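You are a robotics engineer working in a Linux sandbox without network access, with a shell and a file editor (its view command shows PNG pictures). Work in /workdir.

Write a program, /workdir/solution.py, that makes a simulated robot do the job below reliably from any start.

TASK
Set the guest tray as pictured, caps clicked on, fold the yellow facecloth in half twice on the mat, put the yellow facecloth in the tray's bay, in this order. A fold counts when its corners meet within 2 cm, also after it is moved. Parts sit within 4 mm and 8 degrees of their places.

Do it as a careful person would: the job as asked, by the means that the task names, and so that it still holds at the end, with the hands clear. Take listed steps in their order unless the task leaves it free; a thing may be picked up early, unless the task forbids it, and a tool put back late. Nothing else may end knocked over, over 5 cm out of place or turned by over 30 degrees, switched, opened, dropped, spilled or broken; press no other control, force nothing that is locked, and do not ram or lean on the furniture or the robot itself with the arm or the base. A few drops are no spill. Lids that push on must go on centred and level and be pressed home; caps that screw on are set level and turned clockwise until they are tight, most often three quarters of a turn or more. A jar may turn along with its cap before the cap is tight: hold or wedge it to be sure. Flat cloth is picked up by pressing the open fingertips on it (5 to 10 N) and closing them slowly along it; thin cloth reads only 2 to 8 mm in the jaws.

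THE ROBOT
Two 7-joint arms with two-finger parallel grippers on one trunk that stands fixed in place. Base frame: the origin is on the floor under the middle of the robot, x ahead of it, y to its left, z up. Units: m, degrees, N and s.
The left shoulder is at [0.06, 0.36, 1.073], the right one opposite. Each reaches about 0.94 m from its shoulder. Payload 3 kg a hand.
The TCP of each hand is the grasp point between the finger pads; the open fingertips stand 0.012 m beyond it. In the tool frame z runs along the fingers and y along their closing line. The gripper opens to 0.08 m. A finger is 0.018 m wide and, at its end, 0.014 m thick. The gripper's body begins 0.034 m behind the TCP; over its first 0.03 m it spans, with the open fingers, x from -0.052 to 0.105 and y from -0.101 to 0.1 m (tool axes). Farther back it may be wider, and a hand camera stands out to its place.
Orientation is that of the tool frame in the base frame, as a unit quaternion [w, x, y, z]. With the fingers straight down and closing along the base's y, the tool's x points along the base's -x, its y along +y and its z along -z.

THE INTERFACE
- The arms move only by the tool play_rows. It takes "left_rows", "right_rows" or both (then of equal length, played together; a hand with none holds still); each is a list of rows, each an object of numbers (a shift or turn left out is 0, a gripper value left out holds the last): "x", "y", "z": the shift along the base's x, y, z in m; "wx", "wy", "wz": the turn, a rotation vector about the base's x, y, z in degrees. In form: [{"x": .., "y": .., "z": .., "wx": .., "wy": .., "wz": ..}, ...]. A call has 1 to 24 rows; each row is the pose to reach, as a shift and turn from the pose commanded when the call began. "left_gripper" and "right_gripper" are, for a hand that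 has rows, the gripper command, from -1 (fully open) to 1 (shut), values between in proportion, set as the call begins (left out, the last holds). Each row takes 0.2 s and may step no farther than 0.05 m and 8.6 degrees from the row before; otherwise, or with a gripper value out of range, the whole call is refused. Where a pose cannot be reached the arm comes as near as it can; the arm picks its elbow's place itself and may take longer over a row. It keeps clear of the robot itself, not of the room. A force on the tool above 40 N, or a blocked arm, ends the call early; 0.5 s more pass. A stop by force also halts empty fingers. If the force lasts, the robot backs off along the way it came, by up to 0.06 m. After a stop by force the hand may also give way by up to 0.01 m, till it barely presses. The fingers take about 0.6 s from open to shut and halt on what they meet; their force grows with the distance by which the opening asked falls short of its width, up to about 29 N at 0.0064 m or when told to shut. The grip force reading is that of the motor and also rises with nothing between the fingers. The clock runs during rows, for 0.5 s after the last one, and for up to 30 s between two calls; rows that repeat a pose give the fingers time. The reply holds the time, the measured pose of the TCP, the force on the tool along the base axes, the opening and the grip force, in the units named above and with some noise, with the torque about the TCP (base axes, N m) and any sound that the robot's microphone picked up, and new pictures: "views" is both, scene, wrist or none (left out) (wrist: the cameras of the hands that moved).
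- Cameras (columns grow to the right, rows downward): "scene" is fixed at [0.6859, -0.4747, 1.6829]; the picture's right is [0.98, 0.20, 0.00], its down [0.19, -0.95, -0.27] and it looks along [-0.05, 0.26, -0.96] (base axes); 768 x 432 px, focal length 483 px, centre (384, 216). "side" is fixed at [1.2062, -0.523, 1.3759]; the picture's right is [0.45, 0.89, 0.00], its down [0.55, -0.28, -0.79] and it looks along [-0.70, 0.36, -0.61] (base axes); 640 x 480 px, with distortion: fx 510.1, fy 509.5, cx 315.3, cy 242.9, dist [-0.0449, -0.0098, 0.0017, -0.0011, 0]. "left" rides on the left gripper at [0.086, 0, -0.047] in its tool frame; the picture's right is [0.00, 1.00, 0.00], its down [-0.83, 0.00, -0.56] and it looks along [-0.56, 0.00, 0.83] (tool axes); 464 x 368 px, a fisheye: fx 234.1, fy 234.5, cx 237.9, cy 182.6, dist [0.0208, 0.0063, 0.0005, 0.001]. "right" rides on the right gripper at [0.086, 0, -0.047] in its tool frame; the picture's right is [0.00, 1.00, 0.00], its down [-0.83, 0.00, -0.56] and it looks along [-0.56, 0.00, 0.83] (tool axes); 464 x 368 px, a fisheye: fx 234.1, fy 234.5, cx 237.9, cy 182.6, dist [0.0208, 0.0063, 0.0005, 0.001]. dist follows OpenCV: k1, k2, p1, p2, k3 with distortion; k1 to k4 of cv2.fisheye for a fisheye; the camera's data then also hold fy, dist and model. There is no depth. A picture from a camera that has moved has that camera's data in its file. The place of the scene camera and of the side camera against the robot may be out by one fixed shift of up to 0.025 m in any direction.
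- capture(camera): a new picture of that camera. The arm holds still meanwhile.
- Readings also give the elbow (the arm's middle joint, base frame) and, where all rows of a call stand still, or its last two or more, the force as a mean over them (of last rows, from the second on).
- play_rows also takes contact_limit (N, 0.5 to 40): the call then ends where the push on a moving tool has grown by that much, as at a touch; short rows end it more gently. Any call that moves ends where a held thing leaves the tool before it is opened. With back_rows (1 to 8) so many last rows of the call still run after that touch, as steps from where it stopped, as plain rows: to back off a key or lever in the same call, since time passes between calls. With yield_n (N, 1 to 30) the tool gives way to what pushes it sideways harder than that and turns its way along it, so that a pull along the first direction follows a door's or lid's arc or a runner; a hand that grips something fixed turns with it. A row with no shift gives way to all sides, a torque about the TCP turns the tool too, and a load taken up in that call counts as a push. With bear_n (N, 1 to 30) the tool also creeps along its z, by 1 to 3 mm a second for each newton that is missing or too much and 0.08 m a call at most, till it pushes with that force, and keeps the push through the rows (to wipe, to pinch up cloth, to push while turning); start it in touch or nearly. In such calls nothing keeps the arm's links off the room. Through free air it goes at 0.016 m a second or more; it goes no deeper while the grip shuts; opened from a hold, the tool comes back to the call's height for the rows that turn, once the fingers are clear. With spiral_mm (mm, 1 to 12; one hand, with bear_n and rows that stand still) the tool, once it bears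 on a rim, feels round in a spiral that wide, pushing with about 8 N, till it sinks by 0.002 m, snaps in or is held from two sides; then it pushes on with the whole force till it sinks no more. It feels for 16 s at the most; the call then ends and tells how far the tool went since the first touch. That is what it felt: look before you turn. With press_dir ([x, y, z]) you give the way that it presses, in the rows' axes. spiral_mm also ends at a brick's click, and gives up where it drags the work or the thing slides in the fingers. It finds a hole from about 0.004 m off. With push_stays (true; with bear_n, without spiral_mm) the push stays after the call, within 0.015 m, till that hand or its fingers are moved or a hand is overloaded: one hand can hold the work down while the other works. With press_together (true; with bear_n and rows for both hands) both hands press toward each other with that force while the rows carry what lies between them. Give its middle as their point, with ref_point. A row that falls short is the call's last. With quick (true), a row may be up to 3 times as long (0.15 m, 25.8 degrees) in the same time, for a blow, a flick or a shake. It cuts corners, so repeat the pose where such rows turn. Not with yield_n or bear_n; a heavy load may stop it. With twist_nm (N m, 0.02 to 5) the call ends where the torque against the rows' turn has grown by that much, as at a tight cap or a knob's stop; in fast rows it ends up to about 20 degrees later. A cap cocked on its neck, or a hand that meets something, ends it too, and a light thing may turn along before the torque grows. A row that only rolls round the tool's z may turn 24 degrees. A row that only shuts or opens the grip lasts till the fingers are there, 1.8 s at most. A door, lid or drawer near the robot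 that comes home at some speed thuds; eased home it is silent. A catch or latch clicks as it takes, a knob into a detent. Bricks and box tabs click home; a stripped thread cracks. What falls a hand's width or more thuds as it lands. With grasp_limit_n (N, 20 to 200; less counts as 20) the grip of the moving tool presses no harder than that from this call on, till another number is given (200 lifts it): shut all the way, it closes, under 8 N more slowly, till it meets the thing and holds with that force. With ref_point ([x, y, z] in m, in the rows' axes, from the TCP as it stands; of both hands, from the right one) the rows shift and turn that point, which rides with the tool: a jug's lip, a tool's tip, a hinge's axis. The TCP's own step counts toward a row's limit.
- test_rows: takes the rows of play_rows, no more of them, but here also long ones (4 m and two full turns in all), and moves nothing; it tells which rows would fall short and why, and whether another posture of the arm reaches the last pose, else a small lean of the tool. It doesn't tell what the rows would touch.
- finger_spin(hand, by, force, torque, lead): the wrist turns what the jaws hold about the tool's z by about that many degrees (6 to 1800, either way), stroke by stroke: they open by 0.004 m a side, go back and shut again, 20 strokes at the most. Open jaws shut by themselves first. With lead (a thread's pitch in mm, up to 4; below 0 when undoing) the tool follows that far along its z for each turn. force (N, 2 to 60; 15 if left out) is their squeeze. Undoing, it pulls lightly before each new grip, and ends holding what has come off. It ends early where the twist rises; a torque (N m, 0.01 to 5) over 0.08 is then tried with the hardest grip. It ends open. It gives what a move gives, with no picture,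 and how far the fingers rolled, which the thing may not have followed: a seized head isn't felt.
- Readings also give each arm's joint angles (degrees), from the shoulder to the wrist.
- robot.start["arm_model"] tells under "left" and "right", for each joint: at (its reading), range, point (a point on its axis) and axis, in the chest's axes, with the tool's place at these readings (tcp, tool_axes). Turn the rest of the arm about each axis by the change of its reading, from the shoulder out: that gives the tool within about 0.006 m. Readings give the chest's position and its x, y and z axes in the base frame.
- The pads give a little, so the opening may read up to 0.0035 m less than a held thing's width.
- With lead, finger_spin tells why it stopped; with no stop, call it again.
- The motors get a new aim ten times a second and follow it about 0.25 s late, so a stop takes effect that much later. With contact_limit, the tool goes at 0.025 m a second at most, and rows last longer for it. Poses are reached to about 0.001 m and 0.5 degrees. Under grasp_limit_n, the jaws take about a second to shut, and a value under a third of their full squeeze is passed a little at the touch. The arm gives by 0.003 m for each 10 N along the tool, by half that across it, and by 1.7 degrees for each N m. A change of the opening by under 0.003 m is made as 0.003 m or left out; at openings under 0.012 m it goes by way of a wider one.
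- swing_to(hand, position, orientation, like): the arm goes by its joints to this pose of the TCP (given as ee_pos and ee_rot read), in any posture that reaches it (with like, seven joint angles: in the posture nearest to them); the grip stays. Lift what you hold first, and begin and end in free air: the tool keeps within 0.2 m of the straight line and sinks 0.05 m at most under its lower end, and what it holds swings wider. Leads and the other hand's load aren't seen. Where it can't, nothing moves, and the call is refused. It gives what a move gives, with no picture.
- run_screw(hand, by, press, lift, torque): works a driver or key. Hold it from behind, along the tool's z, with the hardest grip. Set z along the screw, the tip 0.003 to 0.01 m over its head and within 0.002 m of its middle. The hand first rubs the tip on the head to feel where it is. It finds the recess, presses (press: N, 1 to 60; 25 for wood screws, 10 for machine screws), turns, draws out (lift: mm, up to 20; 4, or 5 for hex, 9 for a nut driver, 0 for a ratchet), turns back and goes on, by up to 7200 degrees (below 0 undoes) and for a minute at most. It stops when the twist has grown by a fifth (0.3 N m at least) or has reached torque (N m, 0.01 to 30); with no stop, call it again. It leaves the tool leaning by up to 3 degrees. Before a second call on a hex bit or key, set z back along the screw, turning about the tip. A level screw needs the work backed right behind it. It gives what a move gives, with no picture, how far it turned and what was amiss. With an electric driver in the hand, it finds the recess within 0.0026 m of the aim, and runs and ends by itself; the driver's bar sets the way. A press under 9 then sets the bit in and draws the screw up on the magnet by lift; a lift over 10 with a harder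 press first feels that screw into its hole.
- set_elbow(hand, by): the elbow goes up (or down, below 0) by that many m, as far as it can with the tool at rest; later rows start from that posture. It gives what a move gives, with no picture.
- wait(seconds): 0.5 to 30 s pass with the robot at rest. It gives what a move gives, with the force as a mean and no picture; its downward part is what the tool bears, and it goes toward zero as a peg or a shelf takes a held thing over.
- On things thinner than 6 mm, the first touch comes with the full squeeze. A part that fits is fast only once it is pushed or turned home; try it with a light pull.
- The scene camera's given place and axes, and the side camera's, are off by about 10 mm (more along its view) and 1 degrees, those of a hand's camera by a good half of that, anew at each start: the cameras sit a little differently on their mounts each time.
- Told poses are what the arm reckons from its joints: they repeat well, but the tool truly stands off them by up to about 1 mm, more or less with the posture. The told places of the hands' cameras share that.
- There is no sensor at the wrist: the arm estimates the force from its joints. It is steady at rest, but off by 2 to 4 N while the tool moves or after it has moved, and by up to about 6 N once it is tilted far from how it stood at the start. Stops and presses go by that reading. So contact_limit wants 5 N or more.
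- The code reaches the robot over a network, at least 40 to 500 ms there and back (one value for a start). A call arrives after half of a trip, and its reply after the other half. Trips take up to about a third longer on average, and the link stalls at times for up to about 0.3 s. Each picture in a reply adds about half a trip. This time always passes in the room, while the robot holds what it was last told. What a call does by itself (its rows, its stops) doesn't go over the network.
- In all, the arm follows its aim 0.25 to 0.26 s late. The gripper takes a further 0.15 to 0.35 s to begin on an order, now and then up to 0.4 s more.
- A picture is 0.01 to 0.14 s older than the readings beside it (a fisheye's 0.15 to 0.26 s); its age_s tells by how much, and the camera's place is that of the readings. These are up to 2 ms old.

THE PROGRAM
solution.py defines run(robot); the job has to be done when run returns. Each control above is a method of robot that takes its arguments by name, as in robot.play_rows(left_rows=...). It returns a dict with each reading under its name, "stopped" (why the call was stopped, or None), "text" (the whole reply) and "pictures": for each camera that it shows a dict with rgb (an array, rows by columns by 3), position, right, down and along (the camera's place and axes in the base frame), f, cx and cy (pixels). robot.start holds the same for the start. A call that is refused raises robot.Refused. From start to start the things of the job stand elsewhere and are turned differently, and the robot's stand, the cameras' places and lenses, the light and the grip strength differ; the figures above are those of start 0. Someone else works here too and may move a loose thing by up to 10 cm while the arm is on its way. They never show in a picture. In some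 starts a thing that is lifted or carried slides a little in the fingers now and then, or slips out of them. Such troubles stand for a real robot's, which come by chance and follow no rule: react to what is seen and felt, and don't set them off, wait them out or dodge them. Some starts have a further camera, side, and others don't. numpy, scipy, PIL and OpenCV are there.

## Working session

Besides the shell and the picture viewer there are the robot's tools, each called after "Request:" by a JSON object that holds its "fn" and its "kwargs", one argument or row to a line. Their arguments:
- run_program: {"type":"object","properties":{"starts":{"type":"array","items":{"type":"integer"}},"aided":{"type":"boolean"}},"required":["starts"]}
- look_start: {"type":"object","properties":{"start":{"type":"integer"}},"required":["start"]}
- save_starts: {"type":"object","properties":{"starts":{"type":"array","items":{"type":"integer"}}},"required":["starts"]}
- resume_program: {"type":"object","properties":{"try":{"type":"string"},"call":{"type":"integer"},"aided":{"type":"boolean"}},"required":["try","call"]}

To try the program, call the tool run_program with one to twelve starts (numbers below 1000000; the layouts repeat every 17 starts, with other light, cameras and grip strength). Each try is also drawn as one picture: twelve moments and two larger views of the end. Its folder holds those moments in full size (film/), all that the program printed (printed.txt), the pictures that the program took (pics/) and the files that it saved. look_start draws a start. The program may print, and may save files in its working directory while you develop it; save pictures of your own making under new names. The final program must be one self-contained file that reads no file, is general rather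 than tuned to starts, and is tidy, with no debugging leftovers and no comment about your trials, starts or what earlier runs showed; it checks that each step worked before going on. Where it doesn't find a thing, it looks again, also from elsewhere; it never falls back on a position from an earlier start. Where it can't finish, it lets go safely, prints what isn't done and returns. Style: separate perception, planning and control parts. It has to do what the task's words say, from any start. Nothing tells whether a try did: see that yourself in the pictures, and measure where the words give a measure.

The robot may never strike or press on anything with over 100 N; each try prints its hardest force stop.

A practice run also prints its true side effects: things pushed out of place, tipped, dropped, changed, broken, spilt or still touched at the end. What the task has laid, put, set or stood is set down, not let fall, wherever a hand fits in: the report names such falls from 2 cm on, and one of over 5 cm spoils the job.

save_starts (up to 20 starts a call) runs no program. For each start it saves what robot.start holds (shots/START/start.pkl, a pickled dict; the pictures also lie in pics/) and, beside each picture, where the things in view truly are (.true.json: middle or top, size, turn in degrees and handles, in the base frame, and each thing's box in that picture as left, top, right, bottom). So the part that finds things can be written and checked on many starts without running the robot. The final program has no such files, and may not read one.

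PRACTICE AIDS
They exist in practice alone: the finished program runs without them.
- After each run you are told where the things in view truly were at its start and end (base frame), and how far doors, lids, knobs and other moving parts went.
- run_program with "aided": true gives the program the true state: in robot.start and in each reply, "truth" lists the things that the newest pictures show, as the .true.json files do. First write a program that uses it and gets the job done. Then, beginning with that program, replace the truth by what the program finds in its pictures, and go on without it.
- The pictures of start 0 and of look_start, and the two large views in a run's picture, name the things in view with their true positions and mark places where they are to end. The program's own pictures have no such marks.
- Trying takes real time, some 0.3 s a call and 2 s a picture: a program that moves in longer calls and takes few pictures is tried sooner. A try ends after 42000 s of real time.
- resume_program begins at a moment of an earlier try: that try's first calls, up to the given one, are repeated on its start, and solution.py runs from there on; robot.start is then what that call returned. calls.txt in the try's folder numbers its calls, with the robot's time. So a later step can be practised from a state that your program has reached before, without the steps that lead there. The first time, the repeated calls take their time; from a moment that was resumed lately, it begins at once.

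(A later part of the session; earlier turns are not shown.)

```bash
cd /workdir && cat src/e_plan2.py src/i_cloth.py
```

```text
# ======================================================================================
# Planning: the cloth
# ======================================================================================

PINCH_OPENING, PINCH_HEIGHT = 0.044, 0.018
OVER_BOARD = 0.28
LEAST_SPAN, EDGE_SPAN = 0.15, 0.24
LAY_FROM, LAY_TO = np.array([0.22, -0.025, 0.31]), np.array([-0.085, -0.025, 0.032])
LAY_FROM_ONE, LAY_TO_ONE = (0.24, -0.15), (-0.11, 0.08)


@dataclass(frozen=True)
class Nip:
    """A pinch at the edge of so many layers, so far in. The hand tilts for its outer finger to reach under them all."""
    layers: int
    opening: float
    inset: float
    press: float
    tilt: float = 0.0

    @property
    def surface(self):
        return MAT_TOP + self.layers * CLOTH_THICKNESS


@dataclass(frozen=True)
class Fold:
    """A fold in half: the flap travels toward a heading, in hands that pinch it at these shares of its edge.

    They stop short of the other edge by the lead, since the pinched hem unrolls when it is let go.
    """
    way: float
    hands: tuple
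    nip: Nip
    lead: float


ONE_LAYER, TWO_LAYERS, FOUR_LAYERS = Nip(1, 0.044, 0.016, 8), Nip(2, 0.044, 0.014, 12, 9), Nip(4, 0.056, 0.019, 12, 12)
FIRST_FOLD = Fold(180, (("right", 0.085), ("left", 0.915)), ONE_LAYER, 0.063)
SECOND_FOLD = Fold(-90, (("right", 0.45),), TWO_LAYERS, 0.05)


def tilted(hand_pose, way, tilt):
    """The pose, rolled so that the fingers point toward a heading along which the jaws close."""
    return np.array([*hand_pose[:5], tilt * np.sign(wrap(way - hand_pose[3]))])


def side_by_side(middle, z, course, span):
    """Both hands with their cameras outward; course is the heading from the right to the left one."""
    half = span / 2 * direction(course)
    return {"left": pose(middle + half, z, course - 180), "right": pose(middle - half, z, course)}


def distance_to_segment(point, start, end):
    share = np.clip((point - start) @ (end - start) / length(end - start) ** 2, 0, 1)
    return length(start + share * (end - start) - point)


class ClothPlanner:
    """Chooses where the hands pinch the cloth, and the ways they carry it. A station is a pose for each hand."""

    def __init__(self, scene, arms, left_rest):
        self.scene, self.arms, self.left_rest = scene, arms, left_rest
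        self.chance = np.random.default_rng(0)

    def routes(self, stations):
        """The stations as a route for each hand."""
        return {side: [self.arms[side].eased(station[side]) for station in stations] for side in stations[0]}

    def approach(self, poses):
        """The stations that lead to a pinch: first the right hand stands over its spot, then the left one."""
        over = {side: at_height(hand_pose, OVER_BOARD if len(poses) == 2 else 0.1) for side, hand_pose in poses.items()}
        return [{**over, "left": self.left_rest}] * (len(poses) == 2) + [over, poses]

    def is_clear(self, stations):
        """Whether the hands keep off each other, and off all that stands on the bench, along these stations."""
        points = obstacles(self.scene)
        paths = {side: [step for start, end in zip(route, route[1:]) for step in line(start, end, 4)]
                 for side, route in self.routes(stations).items()}
        for station in (dict(zip(paths, steps)) for steps in zip(*paths.values())):
            for side, hand_pose in station.items():
                others = [self.arms[other].bulk(station[other]) for other in station if other != side]
                if (clearance(self.arms[side], hand_pose, PINCH_OPENING, points) < 0.002
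                        or any(clearance(self.arms[side], hand_pose, PINCH_OPENING, bulk) < 0.012 for bulk in others)):
                    return False
        return True

    def pinch(self, side, xy, yaws, height=PINCH_HEIGHT):
        """The cost and the pose of the easiest pinch at that spot, leaning if the room or the reach asks for it."""
        planner, points = Planner(self.scene, self.arms[side]), obstacles(self.scene)
        for pitch in (0, -10, 10, -20, 20):
            poses = [pose(xy, height, yaw, pitch) for yaw in yaws]
            costs = [planner.strain(hand_pose, PINCH_OPENING, points, 0.003) for hand_pose in poses]
            if np.isfinite(min(costs)):
                return (min(costs) + abs(pitch) / 8) / 10, self.arms[side].wound(poses[np.argmin(costs)])
        return np.inf, None

    @staticmethod
    def spot(sight, tip, yaw):
        """The spot nearest to a tip with cloth between the fingers and table under them, and how far off it is."""
        cells = Chart(tip.xy - 0.08, tip.xy + 0.08, 0.002).xy.reshape(-1, 2)
        cells = cells[np.all(cells > np.array([TABLE_END, TABLE_FRONT]) + 0.025, axis=1) & (cells[:, 0] < MAT_HALF[0] + 0.005)]
        cells = cells[sight.covers(cells)]
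        jaws = Frame.level(0, 0, 0, yaw)(rectangle(0.006, 0.015, 0))[:, :2]
        costs = (np.linalg.norm(cells - tip.xy - 0.021 * direction(tip.inward), axis=1)
                 + 0.004 * np.sum(~sight.covers(cells[:, None] + jaws), axis=1))
        return (cells[np.argmin(costs)], costs.min()) if len(cells) else (tip.xy, np.inf)

    def _pair(self, sight, left, right, released):
        """The cost and the poses of pinching these tips with the left and the right hand."""
        course = wrap(heading(left.xy - right.xy), 100)
        (left, left_off), (right, right_off) = (self.spot(sight, tip, course) for tip in (left, right))
        room = min(distance_to_segment(left, self.arms["right"].shoulder[:2], right),
                   distance_to_segment(right, self.arms["left"].shoulder[:2], left))
        if room < 0.13 or length(left - right) < LEAST_SPAN:
            return np.inf, None
        (left_cost, left_pose), (right_cost, right_pose) = self.pinch("left", left, [course - 180]), self.pinch("right", right, [course])
        cost = left_cost + right_cost + 12 * (left_off + right_off) + 5 * max(0.17 - room, 0)
        if not np.isfinite(cost) or abs(right_pose[3] - course) + abs(left_pose[3] - course + 180) > 1:
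            return np.inf, None
        if released and max(length(left - released["left"]), length(right - released["right"])) < 0.07:
            cost += 1.0
        return cost, {"left": left_pose, "right": right_pose}

    def opening_grips(self, sight, doubt, released):
        """Pinches that may open the cloth up, the likeliest first: two corners of one edge if such show.

        The two spots that the hands have just released would only give the same heap again.
        """
        tips = sorted(sight.tips, key=lambda tip: -tip.merit)[:7]
        choices = []
        for tip in tips:
            for other in tips:
                if length(tip.xy - other.xy) > LEAST_SPAN:
                    cost, poses = self._pair(sight, tip, other, released)
                    choices.append((cost - sight.promise(tip, other), poses))
            for yaw in (tip.inward - 90, tip.inward):
                xy, off = self.spot(sight, tip, yaw)
                cost, hand_pose = self.pinch("right", xy, [yaw, yaw + 180])
                choices.append((cost + 12 * off - tip.merit + 2.2, {"right": hand_pose}))
        choices = [(cost + doubt * self.chance.normal(), poses) for cost, poses in choices if np.isfinite(cost)]
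        return [poses for _, poses in sorted(choices, key=lambda choice: choice[0])]

    @staticmethod
    def hanging(poses):
        """The stations that lift the pinched cloth clear and bring it to where it is laid down from."""
        if len(poses) == 1:
            return [{"right": at_height(poses["right"], 0.2)}, {"right": pose(LAY_FROM_ONE, 0.37, 135)}]
        left, right = poses["left"][:2], poses["right"][:2]
        middle, course = (left + right) / 2, wrap(heading(left - right), 100)
        span = np.clip(0.9 * length(left - right), LEAST_SPAN, EDGE_SPAN - 0.035)
        return [side_by_side(middle + (LAY_FROM[:2] - middle) * k ** 2, LAY_FROM[2] * k ** 0.6, course + (90 - course) * k, span)
                for k in (0.2, 0.4, 0.6, 0.8, 1)]

    @staticmethod
    def stretching(span):
        return [side_by_side(LAY_FROM[:2], LAY_FROM[2], 90, span)]

    @staticmethod
    def laying(span=None):
        """The stations that lay the hanging cloth down, drawing it along a little; from one hand if there is no span."""
        if span is None:
            return [{"right": step} for step in line(pose(LAY_FROM_ONE, 0.37, 135), pose(LAY_TO_ONE, 0.032, 135), 4)]
        return [side_by_side(step[:2], step[2], 90, span) for step in line(LAY_FROM, LAY_TO, 4)]

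    def nipping(self, side, edge, share, nip, turns):
        """The pose for a pinch at that share of an edge, with the hand at one of these turns from the way in, or None."""
        way = heading(edge[1] - edge[0]) + 90
        xy = edge[0] + share * (edge[1] - edge[0]) + nip.inset * direction(way)
        hand_pose = self.pinch(side, xy, way + np.array(turns), nip.surface + FINGERTIP)[1]
        return None if hand_pose is None else tilted(hand_pose, way, nip.tilt)

    def folding(self, sight, fold):
        """The pinch for a fold and the stations of the arc that carries the flap over, or None if it cannot be made."""
        edge, goal = sight.edges(fold.way)
        way = heading(goal[1] - goal[0]) + 90
        poses, ends = {}, {}
        for side, share in fold.hands:
            poses[side] = self.nipping(side, edge, share, fold.nip, [-90 * HANDED[side]] if len(fold.hands) == 2 else [-90, 90])
            if poses[side] is None:
                return None
            xy = goal[0] + share * (goal[1] - goal[0]) - fold.lead * direction(way)
            ends[side] = tilted(pose(xy, 2 * fold.nip.surface + 0.014, poses[side][3]), way, -2 * fold.nip.tilt)
        arc = [{side: raised(poses[side] + (ends[side] - poses[side]) * (1 - np.cos(angle)) / 2, 0.085 * np.sin(angle)) for side in poses}
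               for angle in np.linspace(0, np.pi, 9)[1:]]
        return poses, arc

    def stowing(self, sight, turn=90, nip=FOUR_LAYERS):
        """The pinch at the last fold's back and the stations that lift the cloth and lay it into the bay, or None."""
        back, _ = sight.edges(SECOND_FOLD.way)
        hand_pose = self.nipping("right", back, 0.5, nip, [turn])
        if hand_pose is None:
            return None
        tray, way = self.scene.tray, direction(heading(back[1] - back[0]) + 90)
        lifting = [pose(hand_pose[:2] + ahead * way, z, hand_pose[3]) for ahead, z in ((0.02, 0.08), (0.06, 0.19))]
        laying = [pose(tray([0, y, 0]), z, tray.yaw) for y, z in ((0.05, 0.19), (0.07, 0.14), (-0.03, 0.05))]
        return {"right": hand_pose}, [{"right": step} for step in lifting + laying]


# ======================================================================================
# The job: spreading and folding the cloth
# ======================================================================================

EMPTY_WIDTH, CLOTH_GRIP = 0.0015, 29
SLIDE_PRESS = 6


class Folder:
    """Opens the heap of cloth out on the mat, folds it twice and lays it in the bay."""

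    def __init__(self, worker):
        self.worker, self.rig, self.scene = worker, worker.rig, worker.scene
        self.planner = ClothPlanner(self.scene, {side: Arm(self.rig.shoulder(side), side) for side in HANDED}, left_rest(self.rig))

    def follow(self, stations, **options):
        """Take the hands through the stations. Returns why they stopped, or None."""
        return self.rig.move_both(self.planner.routes(stations), **options)

    def can(self, poses, stations):
        """Whether the hands can get to a pinch and go on through these stations."""
        stations = self.planner.approach(poses) + stations
        return self.planner.is_clear(stations) and self.rig.can(self.planner.routes(stations))

    def look(self, middle=LAY_TO[:2] + [0.09, 0], height=0.35, z=0.009):
        """The cloth from straight above that spot."""
        for middle, turn, height in ((middle, 50, height), ((0.1, -0.05), 0, 0.42), ((-0.05, -0.1), 110, 0.42)):
            yaw = self.worker.arm.outward(np.array(middle)) + turn
            hand_pose = viewpoint(middle + height / 4 * direction(yaw), height, yaw, -20)
            self.worker.go(self.worker.arm.within_reach(hand_pose), FULL_OPENING)
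            view = self.worker.look()
            if self.scene.see_cloth(view):
                return ClothSight(view, z)
        raise Trouble("the cloth was not found")

    def pinch(self, poses, nip, above=0.004):
        """Come down to just above the poses, press the open fingertips on the cloth and shut them.

        Returns False if the way was blocked.
        """
        over = self.planner.routes(self.planner.approach(poses)[:-1])
        if (self.worker.go(over["right"][0], nip.opening)
                or (len(poses) == 2 and self.rig.move("left", over["left"][-1], opening=nip.opening))
                or self.rig.move_both({side: [at_height(poses[side], 0.085)] for side in poses})
                or self.rig.move_both({side: [raised(poses[side], above)] for side in poses}, step=0.015)):
            return False
        self.press_and_shut(poses, above + nip.layers * 0.004, nip.press)
        return True

    def press_and_shut(self, sides, depth, press):
        self.rig.stay(sides, 5 + int(depth / 0.004), bear_n=press)
        self.rig.stay(sides, 8, 0.0, bear_n=press, grasp_limit_n=CLOTH_GRIP)
        self.rig.stay(sides, 1)
        NOTE("pinched", *[(side, self.rig.width(side), round(float(self.rig.pose(side)[2]), 4)) for side in sides])

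    def pinch_again(self, poses, toward):
        """Let the hands that caught nothing pinch once more, wider and a little nearer to a spot."""
        empty = [side for side in poses if not self.holds([side])]
        inward = {side: poses[side] + pose(0.007 * direction(heading(toward - poses[side][:2])), 0, 0) for side in empty}
        if not self.rig.move_both({side: [at_height(poses[side], 0.04), at_height(inward[side], 0.036)] for side in empty},
                                  {side: 0.06 for side in empty}, hold=2):
            self.press_and_shut(empty, 0.02, ONE_LAYER.press + 2)

    def holds(self, sides):
        return all(EMPTY_WIDTH < self.rig.width(side) < 0.03 for side in sides)

    def release(self, sides, way=None):
        """Let go and rise. Drawing the fingers off toward a heading unrolls the pinched hem."""
        self.rig.grip(sides, 0.03 if way is not None else PINCH_OPENING)
        stations = [{side: self.rig.pose(side) for side in sides}]
        if way is not None:
            stations = [{side: now + pose(0.035 * direction(way), 0.008, 0) for side, now in stations[0].items()}]
        self.follow(stations + [{side: raised(now, 0.05) for side, now in stations[0].items()}], step=0.02)
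        if len(sides) == 2:
            self.follow([{side: at_height(now, OVER_BOARD) for side, now in stations[0].items()}])
            rest_left_arm(self.rig)

    def spread(self):
        """Hang the cloth up and lay it down again until it lies flat. Returns how it is seen then."""
        released = None
        for attempt in range(14):
            NOTE("look", attempt)
            sight = self.look()
            CLOTH("sight", sight)
            if sight.is_flat() and box_distance(*sight.corners.T, MAT_HALF).max() < 0.015:
                if (plan := self.planner.folding(sight, FIRST_FOLD)) and self.can(*plan):
                    return sight
                NOTE("flat but no fold", plan is None)
            released = self.open_out(sight, self.planner.opening_grips(sight, min(0.03 * attempt, 0.4), released))
        raise Trouble("the cloth would not lie flat")

    def open_out(self, sight, grips):
        """Take the first grip that the arms can manage, hang the cloth from it and lay it down across the mat.

        Returns the spots where two hands let go of it, or None.
        """
        poses = next((poses for poses in grips[:25] if self.can(poses, self.planner.hanging(poses))), None)
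        if poses is None:
            return None
        NOTE("grip", *[(side, p.round(3).tolist()) for side, p in poses.items()])
        NOTE("rank", [g is poses for g in grips].index(True))
        if self.pinch(poses, ONE_LAYER, 0.027) and not self.holds(poses):
            self.pinch_again(poses, sight.outline.mean(0))
        if not self.holds(poses):
            self.release(poses)
            return None
        self.follow(self.planner.hanging(poses))
        span = self.stretch() if len(poses) == 2 else None
        CLOTH("hang")
        self.follow(self.planner.laying(span), step=0.03)
        released = {side: self.rig.pose(side)[:2] for side in poses}
        self.release(poses, 180 if span else heading(np.subtract(LAY_TO_ONE, LAY_FROM_ONE)))
        return released if span else None

    def stretch(self):
        """Draw the hands apart until the cloth between them is taut. Returns the span at which it just sags."""
        def span():
            return length((self.rig.pose("left") - self.rig.pose("right"))[:2])

        self.follow(self.planner.stretching(span() + 0.004), step=0.004)
        taut = self.follow(self.planner.stretching(EDGE_SPAN), step=0.005, contact_limit=6)
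        NOTE("span", span(), bool(taut), self.rig.width("left"), self.rig.width("right"))
        return span() - 0.005

    def turn_over(self, sight, fold):
        """Carry the flap over. Tells whether the hands held it all the way."""
        plan = self.planner.folding(sight, fold)
        if plan is None or not self.can(*plan):
            return False
        poses, arc = plan
        carried = (self.pinch(poses, fold.nip) and self.holds(poses)
                   and not self.follow(arc, step=0.02, hold=1))
        CLOTH("carried")
        self.release(poses, fold.way if carried else None)
        return carried

    def slide(self, xy, shift, surface):
        """Draw the top layer along under the shut fingertips."""
        hand_pose = self.planner.pinch(HAND, xy, range(0, 360, 30), surface + 0.008)[1]
        if hand_pose is None or self.worker.go(raised(hand_pose, 0.05), 0.0):
            return
        self.rig.move(HAND, raised(hand_pose, 0.002), step=0.012)
        self.rig.stay([HAND], 5, bear_n=SLIDE_PRESS)
        NOTE("slide", self.worker.pose[2] - surface, self.rig.force(HAND))
        self.rig.move(HAND, self.worker.pose + pose(shift, 0, 0), step=0.003, hold=1, bear_n=SLIDE_PRESS)
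        self.worker.rise(0.04)
```

```bash
cd /workdir && cat src/a_base.py src/a_kit.py src/b_view.py
```

```text
"""Set the guest tray, fold the facecloth twice on the mat and lay it in the tray's bay.

Everything is reckoned in the bench frame: its origin is on the table top under the middle
of the mat, x runs toward the tray, y toward the instruction board and z up. A hand's pose
is the vector (x, y, z, yaw, pitch, roll) in metres and degrees. At yaw 0 the jaws close
along y and the hand camera looks toward +x; pitch leans the fingers toward the yaw.
"""
from dataclasses import dataclass
from functools import cached_property

import cv2
import numpy as np
from scipy import ndimage
from scipy.spatial.transform import Rotation


# ======================================================================================
# Geometry
# ======================================================================================

FINGERS_DOWN = np.diag([-1.0, 1.0, -1.0])


class Trouble(Exception):
    """A step could not be done."""


def wrap(angle, near=0.0, period=360.0):
    """The equivalent of an angle that lies nearest to another."""
    return (angle - near + period / 2) % period - period / 2 + near


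def heading(vector):
    return float(np.degrees(np.arctan2(vector[1], vector[0])))


def direction(degrees):
    return np.array([np.cos(np.radians(degrees)), np.sin(np.radians(degrees))])


def length(vector):
    return float(np.linalg.norm(vector))


def pose(xy, z, yaw, pitch=0.0, roll=0.0):
    return np.array([xy[0], xy[1], z, yaw, pitch, roll], float)


def raised(hand_pose, by):
    return hand_pose + [0, 0, by, 0, 0, 0]


def at_height(hand_pose, z):
    return raised(hand_pose, z - hand_pose[2])


def steps_between(start, goal, step=0.04, turn=7.5):
    """How many rows a straight move takes."""
    change = goal - start
    return max(1, int(np.ceil(max(length(change[:3]) / step, np.abs(change[3:]).sum() / turn))))


def line(start, goal, count):
    return [start + (goal - start) * (k + 1) / count for k in range(count)]


@dataclass
class Frame:
    """A rigid transform; calling it maps points from the frame into its parent."""
    origin: np.ndarray
    axes: np.ndarray

    @staticmethod
    def level(x, y, z, yaw):
        return Frame(np.array([x, y, z], float), Rotation.from_euler("z", yaw, degrees=True).as_matrix())

    @staticmethod
    def of_hand(hand_pose):
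        yaw, pitch, roll = hand_pose[3:]
        turn = Rotation.from_euler("ZYX", [yaw, -pitch, roll], degrees=True).as_matrix()
        return Frame(np.array(hand_pose[:3], float), turn @ FINGERS_DOWN)

    @staticmethod
    def of_step(step):
        """From a shift and a rotation vector in radians."""
        return Frame(np.array(step[:3], float), Rotation.from_rotvec(step[3:6]).as_matrix())

    def __call__(self, points):
        return np.asarray(points, float) @ self.axes.T + self.origin

    def __matmul__(self, other):
        return Frame(self(other.origin), self.axes @ other.axes)

    def inverse(self):
        return Frame(-self.origin @ self.axes, self.axes.T)

    def local(self, points):
        return (np.asarray(points, float) - self.origin) @ self.axes

    @property
    def xy(self):
        return self.origin[:2]

    @property
    def yaw(self):
        return heading(self.axes[:, 0])

    def hand_pose(self, near_yaw):
        yaw, pitch, roll = Rotation.from_matrix(self.axes @ FINGERS_DOWN).as_euler("ZYX", degrees=True)
        return np.array([*self.origin, wrap(yaw, near_yaw), -pitch, roll])


def rectangle(half_x, half_y, z, centre=(0.0, 0.0)):
    return np.array([[centre[0] + a * half_x, centre[1] + b * half_y, z]
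                     for a, b in ((1, 1), (-1, 1), (-1, -1), (1, -1))])


def circle(radius, z, centre=(0.0, 0.0), count=36):
    angles = np.linspace(0, 2 * np.pi, count, endpoint=False)
    return np.column_stack([centre[0] + radius * np.cos(angles), centre[1] + radius * np.sin(angles), np.full(count, z)])


def rounded(half_x, half_y, radius, z):
    """A rectangle with round corners."""
    quarter = np.linspace(0, 90, 5)
    return np.array([corner + [*radius * direction(90 * k + angle), 0]
                     for k, corner in enumerate(rectangle(half_x - radius, half_y - radius, z)) for angle in quarter])


def resample(loop, spacing, measure=None):
    """Evenly spaced points along a closed line; the spacing is taken on its image, if one is given."""
    measure = loop if measure is None else measure
    run = np.r_[0, np.cumsum(np.linalg.norm(np.roll(measure, -1, 0) - measure, axis=1))]
    marks = np.linspace(0, run[-1], int(np.clip(run[-1] / spacing, 12, 400)), endpoint=False)
    return np.column_stack([np.interp(marks, run, column) for column in np.vstack([loop, loop[:1]]).T])


# ======================================================================================
# The things of the job: their sizes, colours and places in the picture
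# ======================================================================================

TABLE_HEIGHT = 0.74
TABLE_END, TABLE_FRONT = -0.182, -0.208
MAT_HALF, MAT_TOP = np.array([0.148, 0.158]), 0.003

# The instruction board leans back behind the tray.
BOARD_SPAN, BOARD_FOOT, BOARD_LEAN, BOARD_LENGTH = (-0.005, 0.45), 0.184, 29.0, 0.32

# Colours are (ln R/G, ln G/B), taken against the grey of the table.
COLOURS = {"mat": (-0.19, 0.11), "wood": (0.155, 0.32), "yellow": (0.27, 0.95), "teal": (-0.85, -0.01),
           "pink": (0.46, -0.17), "cream": (0.04, 0.135), "orange": (0.55, 0.7), "blue": (-0.27, -0.38),
           "green": (-0.2, 0.27), "brown": (0.22, 0.17)}

# The tray's frame lies under the middle of its bay.
TRAY_BESIDE_MAT = np.array([0.27, 0.08])
TRAY_ENDS, TRAY_HALF_WIDTH, TRAY_FLOOR, TRAY_WALL = (-0.085, 0.255), 0.084, 0.008, 0.021
TRAY_FEET = (-0.06, 0.235)
SOCKETS = [(0.1093 + 0.04065 * k, 0.05) for k in range(4)]
DISH_FRAME, POT_RING = (0.1338, -0.0396), (0.2163, -0.0396)
TRAY_RIMS = ([resample(rectangle(0.085, TRAY_HALF_WIDTH, TRAY_WALL, (x, 0)), 0.005) for x in (0.0, 0.17)]
             + [resample(rectangle(0.0375, 0.0275, 0.0135, DISH_FRAME), 0.004), circle(0.025, 0.0185, POT_RING)]
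             + [circle(0.018, 0.026, centre) for centre in SOCKETS])


@dataclass(frozen=True, eq=False)
class Shape:
    """A kind of part. Its frame lies under its middle, with x along its longer side.

    A label hides the colour between two heights; sure is the share of outline that identifies it.
    """
    half: tuple
    height: float
    solids: tuple
    is_round: bool = False
    hollow: bool = False
    label: tuple = None
    sure: float = 0.7

    @property
    def radius(self):
        return self.half[0] if self.is_round else float(np.hypot(*self.half))

    @cached_property
    def skin(self):
        """Points all over its outside."""
        points = []
        for rings in self.solids:
            for low, high in zip(rings, rings[1:]):
                for share in np.linspace(0, 1, 2 + int((high[0, 2] - low[0, 2]) / 0.006)):
                    points.append(resample(low + share * (high - low), 0.004))
        return np.vstack(points + [resample(self.solids[-1][-1] * [0.5, 0.5, 1], 0.006)])


def turned_shape(*solids, **traits):
    rings = tuple(tuple(circle(radius, z) for radius, z in profile) for profile in solids)
    radius = max(radius for profile in solids for radius, _ in profile)
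    return Shape((radius, radius), solids[-1][-1][1], rings, is_round=True, **traits)


def block_shape(half, height, corner, bevel=0.0, **traits):
    levels = ((bevel, 0.0), (0.0, bevel), (0.0, height - bevel), (bevel, height))
    rings = tuple(rounded(half[0] - inset, half[1] - inset, corner - inset, z) for inset, z in levels)
    return Shape(half, height, (rings,), **traits)


BOTTLE = turned_shape([(0.013, 0.0), (0.015, 0.004), (0.015, 0.061), (0.009, 0.068)],
                      [(0.0075, 0.068), (0.0075, 0.08)], label=(0.02, 0.054), sure=0.45)
CAP = turned_shape([(0.012, 0.0), (0.012, 0.017)])
POT = turned_shape([(0.022, 0.0), (0.022, 0.046)], hollow=True, sure=0.45)
LID = turned_shape([(0.018, 0.0), (0.018, 0.008)], [(0.023, 0.008), (0.023, 0.018)])
DISH = block_shape((0.035, 0.025), 0.019, 0.004, hollow=True, sure=0.85)
REST = block_shape((0.031, 0.021), 0.012, 0.001)
SOAP = block_shape((0.025, 0.016), 0.018, 0.005, bevel=0.003)
DISH_RIM = resample(rounded(0.0335, 0.0235, 0.003, DISH.height), 0.003)


@dataclass(frozen=True, eq=False)
class Part:
    """A part, and its place in the tray's frame: where it stands and on which other part."""
    name: str
    shape: Shape
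    colour: str
    place: tuple
    base: "Part" = None


def kit():
    """The parts in the order of the instruction sheet."""
    colours = ("teal", "pink", "cream", "orange")
    bottles = [Part(f"{c} bottle", BOTTLE, c, (*xy, TRAY_FLOOR)) for c, xy in zip(colours, SOCKETS)]
    caps = [Part(f"{b.colour} cap", CAP, b.colour, (*b.place[:2], TRAY_FLOOR + 0.068), b) for b in bottles]
    dish = Part("soap dish", DISH, None, (*DISH_FRAME, TRAY_FLOOR))
    rest = Part("soap rest", REST, "brown", (*DISH_FRAME, TRAY_FLOOR + 0.004), dish)
    soap = Part("soap", SOAP, "green", (*DISH_FRAME, TRAY_FLOOR + 0.016), rest)
    pot = Part("cotton pot", POT, "blue", (*POT_RING, TRAY_FLOOR))
    lid = Part("pot lid", LID, "wood", (*POT_RING, TRAY_FLOOR + 0.039), pot)
    return [*bottles, *caps, dish, rest, soap, pot, lid]


KIT = kit()


# ======================================================================================
# Perception: pictures
# ======================================================================================

class View:
    """A picture with its lens, its camera's frame and the camera's idea of grey."""

    def __init__(self, picture, bench, mount=None, grey=None):
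        self.rgb = picture["rgb"]
        self.focal = np.array([picture["f"], picture.get("fy", picture["f"])])
        self.centre = np.array([picture["cx"], picture["cy"]]) - 0.5
        self.fisheye = picture.get("model") == "fisheye"
        self.dist = picture.get("dist")
        axes = Rotation.from_matrix(np.column_stack([picture[k] for k in ("right", "down", "along")]))
        self.told = Frame(np.array(picture["position"], float), axes.as_matrix())
        self.place(bench, mount)
        logs = np.log(cv2.GaussianBlur(self.rgb.astype(np.float32), (0, 0), 0.8) + 4)
        self.light = logs.mean(2)
        self.chroma = logs[..., :2] - logs[..., 1:]
        self.grey = self._commonest_bright_colour() if grey is None else grey
        self._likeness = {}

    def _commonest_bright_colour(self):
        colours = self.chroma[self.light > np.percentile(self.light, 60)][::7]
        grey = np.median(colours, axis=0)
        for radius in (0.2, 0.1, 0.05):
            near = np.linalg.norm(colours - grey, axis=1) < radius
            grey = np.median(colours[near], axis=0) if near.any() else grey
        return grey

    def place(self, bench, mount=None):
        """Put the camera into the bench frame, corrected by the error of its mount."""
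        self.frame = bench.inverse() @ self.told
        if mount is not None:
            self.frame = self.frame @ mount

    def project(self, points):
        local = self.frame.local(points)
        xy, depth = local[..., :2], local[..., 2:]
        if self.fisheye:
            radius = np.maximum(np.linalg.norm(xy, axis=-1, keepdims=True), 1e-9)
            angle = np.arctan2(radius, depth)
            xy = xy / radius * angle * np.polyval([*self.dist[::-1], 1.0], angle ** 2)
        else:
            xy = xy / np.maximum(depth, 1e-6)
            if self.dist is not None:
                square = np.minimum(np.sum(xy ** 2, axis=-1, keepdims=True), 2.0)
                xy = xy * np.polyval([self.dist[4], self.dist[1], self.dist[0], 1.0], square)
        return xy * self.focal + self.centre

    def shows(self, points, margin=3):
        pixels = self.project(points)
        inside = np.all((pixels > margin) & (pixels < np.array(self.rgb.shape[1::-1]) - 1 - margin), axis=-1)
        return inside & (np.linalg.norm(pixels - self.centre, axis=-1) < self.focal[0] * 1.05)

    def sample(self, image, pixels, outside=np.nan):
        """Values of a one-channel image at fractional pixels."""
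        return ndimage.map_coordinates(image, [pixels[..., 1], pixels[..., 0]], order=1, cval=outside)

    def likeness(self, colour):
        """How much each pixel is of that colour, from 0 to 1; shade makes no difference."""
        if colour not in self._likeness:
            wanted = np.array(COLOURS[colour], np.float32)
            size = length(wanted)
            along = (self.chroma - self.grey) @ wanted / size ** 2
            aside = (self.chroma - self.grey) @ (wanted[::-1] * [1, -1]) / size
            too_strong = np.clip(along - (1.35 if size < 0.6 else 2.0), 0, None) / 0.5
            hue = np.exp(-(aside / (0.035 + 0.2 * size)) ** 4 - too_strong ** 2)
            likeness = np.clip(along / 0.85, 0, 1) * hue * (self.light > 3.0)
            if colour == "cream":
                glare = np.clip((cv2.GaussianBlur(self.rgb.max(2), (0, 0), 0.8) - 244.0) / 8, 0, 1)
                likeness = np.maximum(likeness, glare * (self.light > 5.3))
            self._likeness[colour] = likeness.astype(np.float32)
        return self._likeness[colour]

    @cached_property
    def ridges(self):
        """Thin bright lines, such as the tops of walls."""
        return 10 * (cv2.GaussianBlur(self.light, (0, 0), 0.6) - cv2.GaussianBlur(self.light, (0, 0), 3.0))

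    @cached_property
    def white_ridges(self):
        return self.ridges * np.exp(-(np.linalg.norm(self.chroma - self.grey, axis=2) / 0.17) ** 4)


class Chart:
    """A grid of cells over a level area: rows run along y, columns along x."""

    def __init__(self, low, high, cell):
        self.low, self.cell = np.array(low, float), cell
        self.xy = np.stack(np.meshgrid(*(np.arange(a, b, cell) for a, b in zip(low, high))), axis=-1)

    def points(self, z):
        return np.dstack([self.xy, np.full(self.xy.shape[:2], z)])

    def of(self, view, image, z):
        """The image as seen from straight above, for things at that height."""
        pixels = view.project(self.points(z)).astype(np.float32)
        return cv2.remap(image.astype(np.float32), pixels[..., 0], pixels[..., 1], cv2.INTER_LINEAR)

    def stencil(self, weights, span, yaw):
        """A filter whose weights(x, y) are given in a turned frame."""
        marks = np.arange(-int(span / self.cell), int(span / self.cell) + 1) * self.cell
        x, y = np.meshgrid(marks, marks)
        c, s = direction(yaw)
        return weights(c * x + s * y, c * y - s * x).astype(np.float32)

    def matches(self, layers, span, yaws, count, apart):
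        """The best (score, xy, yaw) of laying stencils on maps; layers lists (map, weights)."""
        scores = np.array([sum(cv2.filter2D(chart, -1, self.stencil(weights, span, yaw), borderType=cv2.BORDER_CONSTANT)
                               for chart, weights in layers) for yaw in yaws])
        best, found = scores.max(0), []
        for _ in range(count):
            cell = np.unravel_index(np.argmax(best), best.shape)
            found.append((float(best[cell]), self.xy[cell], yaws[np.argmax(scores[:, cell[0], cell[1]])]))
            best[np.linalg.norm(self.xy - self.xy[cell], axis=-1) < apart] = -np.inf
        return found


def box_distance(x, y, half):
    """How far points lie outside a rectangle; negative within."""
    return np.maximum(np.abs(x) - half[0], np.abs(y) - half[1])


def contrast(inside, outside):
    """Weights that take the mean over one region less the mean over another."""
    return inside / max(inside.sum(), 1) - outside / max(outside.sum(), 1)


def trace_edge(view, image, loop, reach, ridge=False):
    """Look across a closed line for the step down from its inside to its outside, or for a ridge.

    Returns the line's points, its outward normals in the picture, the pixels of the steps and
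    whether there is a clear one.
    """
    pixels = view.project(loop)
    tangent = np.roll(pixels, -1, 0) - np.roll(pixels, 1, 0)
    normals = tangent[:, ::-1] * [1, -1] / np.maximum(np.linalg.norm(tangent, axis=1, keepdims=True), 1e-9)
    normals *= np.sign(np.sum((pixels - pixels.mean(0)) * normals))
    offsets = np.arange(-reach - 1.5, reach + 1.51, 0.5)
    profiles = view.sample(image, pixels[:, None] + normals[:, None] * offsets[:, None])
    slopes = np.nan_to_num(profiles[:, 2:-2] if ridge else profiles[:, :-4] - profiles[:, 4:])
    best = np.argmax(slopes[:, 1:-1], axis=1) + 1
    before, peak, after = (slopes[np.arange(len(loop)), best + k] for k in (-1, 0, 1))
    shift = offsets[best + 2] + 0.25 * (before - after) / np.minimum(before - 2 * peak + after, -1e-9)
    clear = (peak >= before) & (peak >= after) & (peak > 0.22)
    return loop, normals, pixels + normals * np.where(clear, shift, 0)[:, None], clear


def fit_edges(trace, project, spread, reaches, slack=0.0):
    """Fit parameters so that a model's lines fall on the edges in the pictures.

    trace(parameters, reach) gives what trace_edge does for each picture, and
    project(parameters, k, points) the pixels of those points in picture k. The parameters start
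    from zero and are held there loosely by spread. Blur may swell or shrink an outline by up to
    slack pixels. Returns the parameters and the share of the lines that fits.
    """
    spread = np.array(spread, float)
    free = np.flatnonzero(spread)
    values, swell = np.zeros(len(spread)), 0.0
    for reach in reaches:
        traced = trace(values, reach)
        clear = np.concatenate([entry[3] for entry in traced])

        def misses(trial):
            return np.concatenate([np.sum((project(trial, k, points) - edges) * normals, axis=1)
                                   for k, (points, normals, edges, _) in enumerate(traced)])

        miss = misses(values)
        slopes = np.column_stack([(misses(values + 1e-3 * step) - miss) / 1e-3 for step in np.diag(spread)[free]])
        change = np.zeros(len(free))
        for _ in range(8):
            left = miss + slopes @ change
            trust = clear / (1 + ((left + swell) / (0.35 * reach)) ** 2)
            swell = np.clip(-trust @ left / (trust.sum() + 5), -slack, slack)
            system = slopes.T @ (slopes * trust[:, None]) + np.eye(len(free))
            change = -np.linalg.solve(system, slopes.T @ (trust * (miss + swell)) + values[free] / spread[free])
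        values[free] += change * spread[free]
    return values, float(np.sum(clear & (np.abs(misses(values) + swell) < 1.2)) / max(len(clear), 1))
```

```bash
cd /workdir && cat src/c_find.py src/d_cloth.py
```

```text
# ======================================================================================
# Perception: the mat, the tray and the parts
# ======================================================================================

ON_TABLE = (0.01, 0.01, 0, 0, 0, 0.2)
IN_JAWS = (0.001, 0.001, 0.005, 0.1, 0.1, 0.02)
SHOWS_ABOVE = {BOTTLE: 0.05, CAP: 0.004, POT: 0.015, LID: 0.007, DISH: 0.0, REST: 0.011, SOAP: 0.004}
SHARE_IN_PLACE = {BOTTLE: 0.5, CAP: 0.5, POT: 0.4, LID: 0.18, DISH: 0.45, REST: 0.4, SOAP: 0.5}
BENCH_CHART = Chart((TABLE_END, TABLE_FRONT - 0.02), (0.68, 0.2), 0.002)
MAT_CHART = Chart((-0.28, -0.28), (0.4, 0.24), 0.006)


def find_bench(views):
    """Roughly where the mat lies with the tray beside it, from pictures placed in the base frame."""
    chart = Chart((0.0, -0.8), (1.3, 0.8), 0.01)
    green, wood = (np.max([chart.of(view, view.likeness(colour), TABLE_HEIGHT) for view in views], axis=0)
                   for colour in ("mat", "wood"))
    tray_middle = TRAY_BESIDE_MAT + [np.mean(TRAY_ENDS), 0]

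    def mat_weights(x, y):
        distance = box_distance(x, y, MAT_HALF)
        return contrast((distance < 0) & (distance > -0.07), (distance > 0) & (distance < 0.04))

    def tray_weights(x, y):
        distance = box_distance(x - tray_middle[0], y - tray_middle[1], (0.17, TRAY_HALF_WIDTH))
        return contrast(distance < 0, (distance > 0) & (distance < 0.03))

    layers = [(green, mat_weights), (wood, tray_weights)]
    score, xy, yaw = chart.matches(layers, 0.6, np.arange(-180, 180, 3), 1, 0.1)[0]
    return Frame.level(*xy, TABLE_HEIGHT, yaw) if score > 0.6 else None


def calibrate(views, bench, reaches, mount=None):
    """Fit the mat's place and the hand camera's mount to pictures of the mat's edge."""
    mount = mount or Frame.of_step(np.zeros(6))
    edge = resample(rectangle(*MAT_HALF, MAT_TOP), 0.004)

    def frames(values):
        return bench @ Frame.level(values[0], values[1], 0, values[2]), mount @ Frame.of_step(values[3:])

    def trace(values, reach):
        for view in views:
            view.place(*frames(values))
        return [trace_edge(view, view.likeness("mat"), edge, reach) for view in views]

    def project(values, k, points):
        views[k].place(*frames(values))
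        return views[k].project(points)

    values, _ = fit_edges(trace, project, (0.03, 0.03, 3, 0.01, 0.01, 0.02, 0.02, 0.02, 0.02), reaches)
    shares = [clear[view.shows(edge)].mean() for view, (*_, clear) in zip(views, trace(values, 1.5))]
    return *frames(values), float(np.mean(shares))


def fit_lines(view, image, lines, frame, spread, reaches, ridge=False):
    """Fit a thing's frame to one picture; lines(frame) lists its closed lines and which points count."""
    def trace(values, reach):
        placed = frame @ Frame.of_step(values)
        pieces = []
        for loop, counts in lines(placed):
            _, *traced = trace_edge(view, image, placed(loop), reach, ridge)
            pieces.append([column[counts] for column in (loop, *traced)])
        return [[np.concatenate(column) for column in zip(*pieces)]]

    values, share = fit_edges(trace, lambda trial, _, points: view.project((frame @ Frame.of_step(trial))(points)),
                              spread, reaches, 0.0 if ridge else 1.1)
    return frame @ Frame.of_step(values), share


def outlines(view, shape, frame, above=-1.0):
    """The outline of a shape in a picture, in the shape's own frame, and where it shows the shape's colour."""
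    hulls = []
    for rings in shape.solids:
        points = np.vstack(rings)
        pixels = view.project(frame(points)).astype(np.float32)
        order = cv2.convexHull(pixels, returnPoints=False).ravel()
        hulls.append((resample(points[order], 2.0, pixels[order]), pixels[order]))
    lines = []
    for loop, own in hulls:
        counts = loop[:, 2] > above
        if shape.label:
            counts &= (loop[:, 2] < shape.label[0]) | (loop[:, 2] > shape.label[1])
        for other in (hull for _, hull in hulls if hull is not own):
            counts &= [cv2.pointPolygonTest(other, tuple(pixel), True) < -1 for pixel in view.project(frame(loop))]
        lines.append((loop, counts))
    return lines


def fit_part(view, part, frame, spread=ON_TABLE, reaches=(6, 3, 2), above=-1.0):
    """Refine where a part is. Returns its frame and the share of its outline that fits."""
    if part.shape is DISH:
        rim = [(DISH_RIM, np.ones(len(DISH_RIM), bool))]
        return fit_lines(view, view.white_ridges, lambda _: rim, frame, spread, reaches, ridge=True)
    if part.shape.is_round:
        spread = (*spread[:5], 0)
    return fit_lines(view, view.likeness(part.colour), lambda placed: outlines(view, part.shape, placed, above),
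                     frame, spread, reaches)


def search_part(view, part, support):
    """Places in a picture where the part may stand, as (share that fits, frame), the best first.

    support(xy) is the height of what it would stand on.
    """
    shape = part.shape
    image = view.likeness(part.colour) if part.colour else np.clip(view.white_ridges, 0, 1)

    def weights(x, y):
        distance = np.hypot(x, y) - shape.radius if shape.is_round else box_distance(x, y, shape.half)
        band = (distance > 0.002) & (distance < 0.008)
        if shape.hollow:
            return contrast((distance < 0) & (distance > -0.004), band | (np.abs(distance + 0.009) < 0.003))
        return contrast(distance < 0, band)

    chart = BENCH_CHART.of(view, image, 0.062 if shape is BOTTLE else shape.height)
    yaws = [0] if shape.is_round else np.arange(0, 180, 10)
    found = []
    for score, xy, yaw in BENCH_CHART.matches([(chart, weights)], shape.radius + 0.012, yaws, 3, shape.half[1]):
        if score > 0.15:
            frame, share = fit_part(view, part, Frame.level(*xy, support(xy), yaw))
            found.append((share, frame))
    return sorted(found, key=lambda entry: -entry[0])


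def fit_tray(view, frame, hidden=None):
    """Refine where the tray is. Returns its frame and the share of its rims in sight that fits."""
    def in_sight(points):
        return view.shows(points) & (hidden is None or view.sample(hidden, view.project(points), 1) == 0)

    return fit_lines(view, view.ridges, lambda placed: [(rim, in_sight(placed(rim))) for rim in TRAY_RIMS],
                     frame, (0.01, 0.01, 0, 0, 0, 0.05), (5, 3, 2), ridge=True)


def search_tray(view, support):
    """The tray's likeliest frame in a picture that shows most of it, and the share that fits."""
    chart = Chart((-0.35, -0.25), (0.75, 0.3), 0.003)

    def rims(x, y):
        walls = np.abs(box_distance(np.abs(x) - 0.085, y, (0.085, TRAY_HALF_WIDTH))) < 0.003
        return contrast(walls, np.zeros_like(walls))

    def body(x, y):
        distance = box_distance(x, y, (0.172, TRAY_HALF_WIDTH))
        return contrast(distance < 0, (distance > 0.004) & (distance < 0.02))

    wood = view.likeness("wood")
    layers = [(chart.of(view, wood, TRAY_WALL), body), (chart.of(view, np.clip(view.ridges, 0, 1) * wood, TRAY_WALL), rims)]
    fits = []
    for _, middle, yaw in chart.matches(layers, 0.22, np.arange(-40, 41, 2), 2, 0.02):
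        xy = middle - 0.085 * direction(yaw)
        fits.append(fit_tray(view, Frame.level(*xy, support(middle), yaw)))
    return max(fits, key=lambda fit: fit[1])


def silhouette(view, points):
    """The pixels that the hull of these points covers."""
    mask = np.zeros(view.light.shape, np.uint8)
    cv2.fillConvexPoly(mask, cv2.convexHull(np.round(view.project(points)).astype(np.int32)), 1)
    return mask


def cloth_mask(view):
    """The pixels of the cloth, with its white stripes."""
    yellow = (view.likeness("yellow") > 0.82).astype(np.uint8)
    count, labels, stats, _ = cv2.connectedComponentsWithStats(cv2.morphologyEx(yellow, cv2.MORPH_CLOSE, disc(9)))
    return labels == 1 + np.argmax(stats[1:, cv2.CC_STAT_AREA]) if count > 1 else labels > 0


def disc(radius):
    return cv2.getStructuringElement(cv2.MORPH_ELLIPSE, (2 * radius + 1,) * 2)


class Scene:
    """What is known of the bench: the tray, the loose and the placed parts, and what else is in the way."""

    def __init__(self):
        self.tray = None
        self.loose = {}
        self.placed = {}
        self.cloth = np.zeros((0, 3))
        self.clutter = np.zeros((0, 3))

    @staticmethod
    def ground(xy):
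        return MAT_TOP if box_distance(*xy, MAT_HALF) < 0 else 0.0

    def over_tray(self, xy, margin=0.0):
        x, y, _ = self.tray.local([*xy, 0])
        return box_distance(x - np.mean(TRAY_ENDS), y, (0.17, TRAY_HALF_WIDTH)) < margin

    def support(self, xy):
        return TRAY_FLOOR - self.tray.local([*xy, 0])[2] if self.over_tray(xy) else self.ground(xy)

    def place_of(self, part):
        """Where a part belongs: in its holder, or squarely on the part that bears it."""
        if part.base in self.placed:
            return self.tray @ self.placed[part.base] @ Frame.level(0, 0, part.place[2] - part.base.place[2], 0)
        return self.tray @ Frame.level(*part.place, 0)

    def frames(self):
        return {**self.loose, **{part: self.tray @ frame for part, frame in self.placed.items()}}

    def expect_tray(self, xy, yaw):
        """Stand the tray on its feet there; with one end on the mat it slopes a little."""
        near, far = (self.ground(xy + x * direction(yaw)) for x in TRAY_FEET)
        slope = (far - near) / (TRAY_FEET[1] - TRAY_FEET[0])
        self.tray = Frame.level(*xy, near - slope * TRAY_FEET[0], yaw) @ Frame.of_step([0, 0, 0, 0, -slope, 0])

    def see_tray(self, view, search=True):
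        """Update the tray from a picture; tells whether it was found."""
        hidden = np.zeros(view.light.shape, np.uint8)
        for part, frame in self.frames().items():
            hidden |= silhouette(view, frame(part.shape.skin)) * (part in self.placed)
        frame, share = fit_tray(view, self.tray, hidden) if self.tray else (None, 0.0)
        if share < 0.55 and search:
            frame, share = search_tray(view, self.ground)
        if share >= (0.55 if search else 0.4):
            self.expect_tray(frame.xy, frame.yaw)
        return share >= (0.55 if search else 0.4)

    def see_placed(self, view, part, limit):
        """Update a part that should stand within that distance of its place; tells whether it does."""
        place = self.place_of(part)
        frame, share = fit_part(view, part, place, above=SHOWS_ABOVE[part.shape])
        error = place.inverse() @ frame
        NOTE('see_placed', part.name, share, error.xy, error.yaw)
        there = share >= SHARE_IN_PLACE[part.shape] and length(error.xy) < limit and abs(error.yaw) < 6
        if there:
            self.placed[part] = self.tray.inverse() @ frame
        return there

    def see_cloth(self, view):
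        """Update the area that the cloth covers; tells whether it was found."""
        xy = MAT_CHART.xy[MAT_CHART.of(view, cloth_mask(view), 0.015) > 0.5]
        self.cloth = np.column_stack([xy, np.full(len(xy), 0.05)])
        return len(xy) * MAT_CHART.cell ** 2 > 0.008

    def _is_other_part(self, view, part, frame):
        """Whether a match lies on a taller part that is known to be there."""
        middle = tuple(view.project(frame([0, 0, part.shape.height])))
        return any(cv2.pointPolygonTest(cv2.convexHull(view.project(place(other.shape.skin)).astype(np.float32)),
                                        middle, False) > 0
                   for other, place in self.frames().items()
                   if other is not part and other.shape.height > 1.5 * part.shape.height and other.colour == part.colour)

    def _find(self, view, part):
        """The part's best match in a picture, as (share that fits, frame), or None."""
        if part in self.loose and view.shows(self.loose[part].origin):
            frame, share = fit_part(view, part, self.loose[part])
            if share >= part.shape.sure and length(frame.xy - self.loose[part].xy) < 0.008:
                return share, frame
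        matches = [(share, frame) for share, frame in search_part(view, part, self.support)
                   if share >= part.shape.sure and not self._is_other_part(view, part, frame)]
        return matches[0] if matches else None

    def survey(self, views):
        """Find all parts that are not placed anew, each from the picture that shows it best."""
        self.loose = {}
        for part in KIT:
            matches = [(share - 0.5 * length(frame.xy - view.frame.xy), frame) for view in views
                       if part not in self.placed and (match := self._find(view, part)) for share, frame in [match]]
            if matches:
                self.loose[part] = max(matches, key=lambda match: match[0])[1]
        self.clutter = np.vstack([self._clutter(view, views) for view in views])

    def see_part(self, view, wanted):
        """Update one part from a close picture, and any other that has plainly moved. Tells whether it was found."""
        for part in [part for part in self.loose if part is not wanted]:
            match = self._find(view, part)
            if match and match[0] > max(0.85, part.shape.sure) and length(match[1].xy - self.loose[part].xy) > 0.008:
                self.loose[part] = match[1]
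        match = self._find(view, wanted)
        if match:
            self.loose[wanted] = match[1]
        return match is not None

    def _clutter(self, view, views):
        """Points on the edges of unknown things, for the cells that this picture sees most steeply."""
        known = silhouette(view, self.tray(np.vstack(TRAY_RIMS + [TRAY_RIMS[k] * [1, 1, 0] for k in (0, 1)])))
        for part, frame in self.loose.items():
            known |= silhouette(view, frame(part.shape.skin))
        smooth = cv2.GaussianBlur(view.light, (0, 0), 0.8)
        edges = np.hypot(cv2.Sobel(smooth, -1, 1, 0), cv2.Sobel(smooth, -1, 0, 1)) > 0.42
        chart = BENCH_CHART.of(view, edges & (cv2.dilate(known, disc(6)) == 0), 0.015) > 0.5
        chart = cv2.morphologyEx(cv2.morphologyEx(chart.astype(np.uint8), cv2.MORPH_CLOSE, disc(6)), cv2.MORPH_OPEN, disc(3))
        xy = BENCH_CHART.xy[chart > 0]
        steepest = np.argmin([np.linalg.norm(xy - other.frame.xy, axis=1) for other in views], axis=0) == views.index(view)
        xy = xy[steepest & (xy[:, 0] > MAT_HALF[0] + 0.03) & (xy[:, 1] > TABLE_FRONT + 0.015) & (xy[:, 1] < 0.16)]
        return np.vstack([np.column_stack([xy[::3], np.full(len(xy[::3]), z)]) for z in (0.008, 0.022)])


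# ======================================================================================
# Perception: the cloth
# ======================================================================================

CLOTH_SIDE, CLOTH_THICKNESS = 0.25, 0.006
CLOTH_CHART = Chart((-0.3, -0.3), (0.32, 0.26), 0.001)


@dataclass
class Tip:
    """A point that stands out of the cloth's outline; its merit tells how like a true corner it is."""
    xy: np.ndarray
    inward: float
    merit: float
    index: int


class ClothSight:
    """The cloth as seen from straight above."""

    def __init__(self, view, z=0.009):
        self.view = view
        near = cv2.dilate(cloth_mask(view).astype(np.uint8), disc(10))
        yellow = cv2.morphologyEx(near * (view.likeness("yellow") > 0.55), cv2.MORPH_CLOSE, disc(9))
        on_mat = silhouette(view, resample(rectangle(*MAT_HALF - 0.006, MAT_TOP), 0.02))
        not_green = ((view.chroma[..., 0] - view.grey[0] > -0.05) & (view.light > 3.3)) | (view.light > 5.4)
        body = cv2.morphologyEx(np.where(on_mat, near * not_green, yellow), cv2.MORPH_OPEN, disc(1)) > 0
        self.mask = cv2.erode((CLOTH_CHART.of(view, body, z) > 0.5).astype(np.uint8), disc(3)) > 0
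        pale = cv2.morphologyEx((body & (view.likeness("yellow") < 0.45)).astype(np.uint8), cv2.MORPH_OPEN, disc(2))
        self.stripes = CLOTH_CHART.of(view, pale, z) > 0.5
        self.area = self.mask.sum() * CLOTH_CHART.cell ** 2
        contours = cv2.findContours(self.mask.astype(np.uint8), cv2.RETR_EXTERNAL, cv2.CHAIN_APPROX_NONE)[0]
        self.outline = np.zeros((0, 2))
        if contours:
            cells = ndimage.gaussian_filter1d(max(contours, key=len)[::-1, 0].astype(float), 1.5, axis=0, mode="wrap")
            self.outline = resample(CLOTH_CHART.low + cells * CLOTH_CHART.cell, 0.003)

    def covers(self, xy):
        cells = np.moveaxis((np.asarray(xy) - CLOTH_CHART.low)[..., ::-1] / CLOTH_CHART.cell, -1, 0)
        return ndimage.map_coordinates(self.mask, cells, order=0)

    def _bend(self, span):
        """How sharply the outline turns at each point, taken over that span to either side."""
        step = round(span / length(self.outline[1] - self.outline[0]))
        before, after = self.outline - np.roll(self.outline, step, 0), np.roll(self.outline, -step, 0) - self.outline
        turn = np.arctan2(after[:, 1], after[:, 0]) - np.arctan2(before[:, 1], before[:, 0])
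        return wrap(np.degrees(turn)), after - before

    @cached_property
    def tips(self):
        (sharp, _), (broad, inward) = self._bend(0.009), self._bend(0.03)
        strength = sharp + broad
        stripes = CLOTH_CHART.xy[self.stripes]
        tips = []
        for k in np.flatnonzero((strength == ndimage.maximum_filter1d(strength, 15, mode="wrap")) & (broad > 25)):
            reach = np.linalg.norm(stripes - self.outline[k], axis=1)
            striped = min(np.sum((reach > 0.02) & (reach < 0.055)) / 400, 1) - min(np.sum(reach < 0.015) / 60, 1)
            merit = min(sharp[k], 85) / 85 + min(broad[k], 90) / 90 + 0.6 * striped - 1.5
            tips.append(Tip(self.outline[k], heading(inward[k]), merit, k))
        return tips

    def promise(self, tip, other):
        """How likely two tips are the ends of one edge of the cloth."""
        steps = abs(wrap(tip.index - other.index, 0, len(self.outline)))
        run = steps * np.linalg.norm(np.diff(self.outline, axis=0), axis=1).mean()
        too_far = np.clip((length(tip.xy - other.xy) - CLOTH_SIDE - 0.01) / 0.03, 0, 1)
        return tip.merit + other.merit - 1.3 * min(abs(run - CLOTH_SIDE) / 0.04, 1) - 3 * too_far

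    def edges(self, way):
        """The corners of the edge that faces away from that heading and of the one that faces it, each left to right."""
        back_to_front = self.corners[np.argsort(self.corners @ direction(way))].reshape(2, 2, 2)
        return np.array([edge[np.argsort(edge @ direction(way - 90))] for edge in back_to_front])

    def is_flat(self):
        corners = self.corners
        sides, diagonals = (np.linalg.norm(corners - np.roll(corners, k, 0), axis=1) for k in (1, 2))
        return (self.area > 0.93 * CLOTH_SIDE ** 2 and np.abs(sides - CLOTH_SIDE).max() < 0.013
                and diagonals.min() > np.sqrt(2) * CLOTH_SIDE - 0.02)

    @cached_property
    def corners(self):
        """The corners of the largest quadrilateral in the outline, anticlockwise."""
        hull = cv2.convexHull(self.outline.astype(np.float32))[:, 0]
        box = cv2.boxPoints(cv2.minAreaRect(hull))
        middle = box.mean(0)
        return np.array([hull[np.argmax((hull - middle) @ (corner - middle))] for corner in box], float)
```

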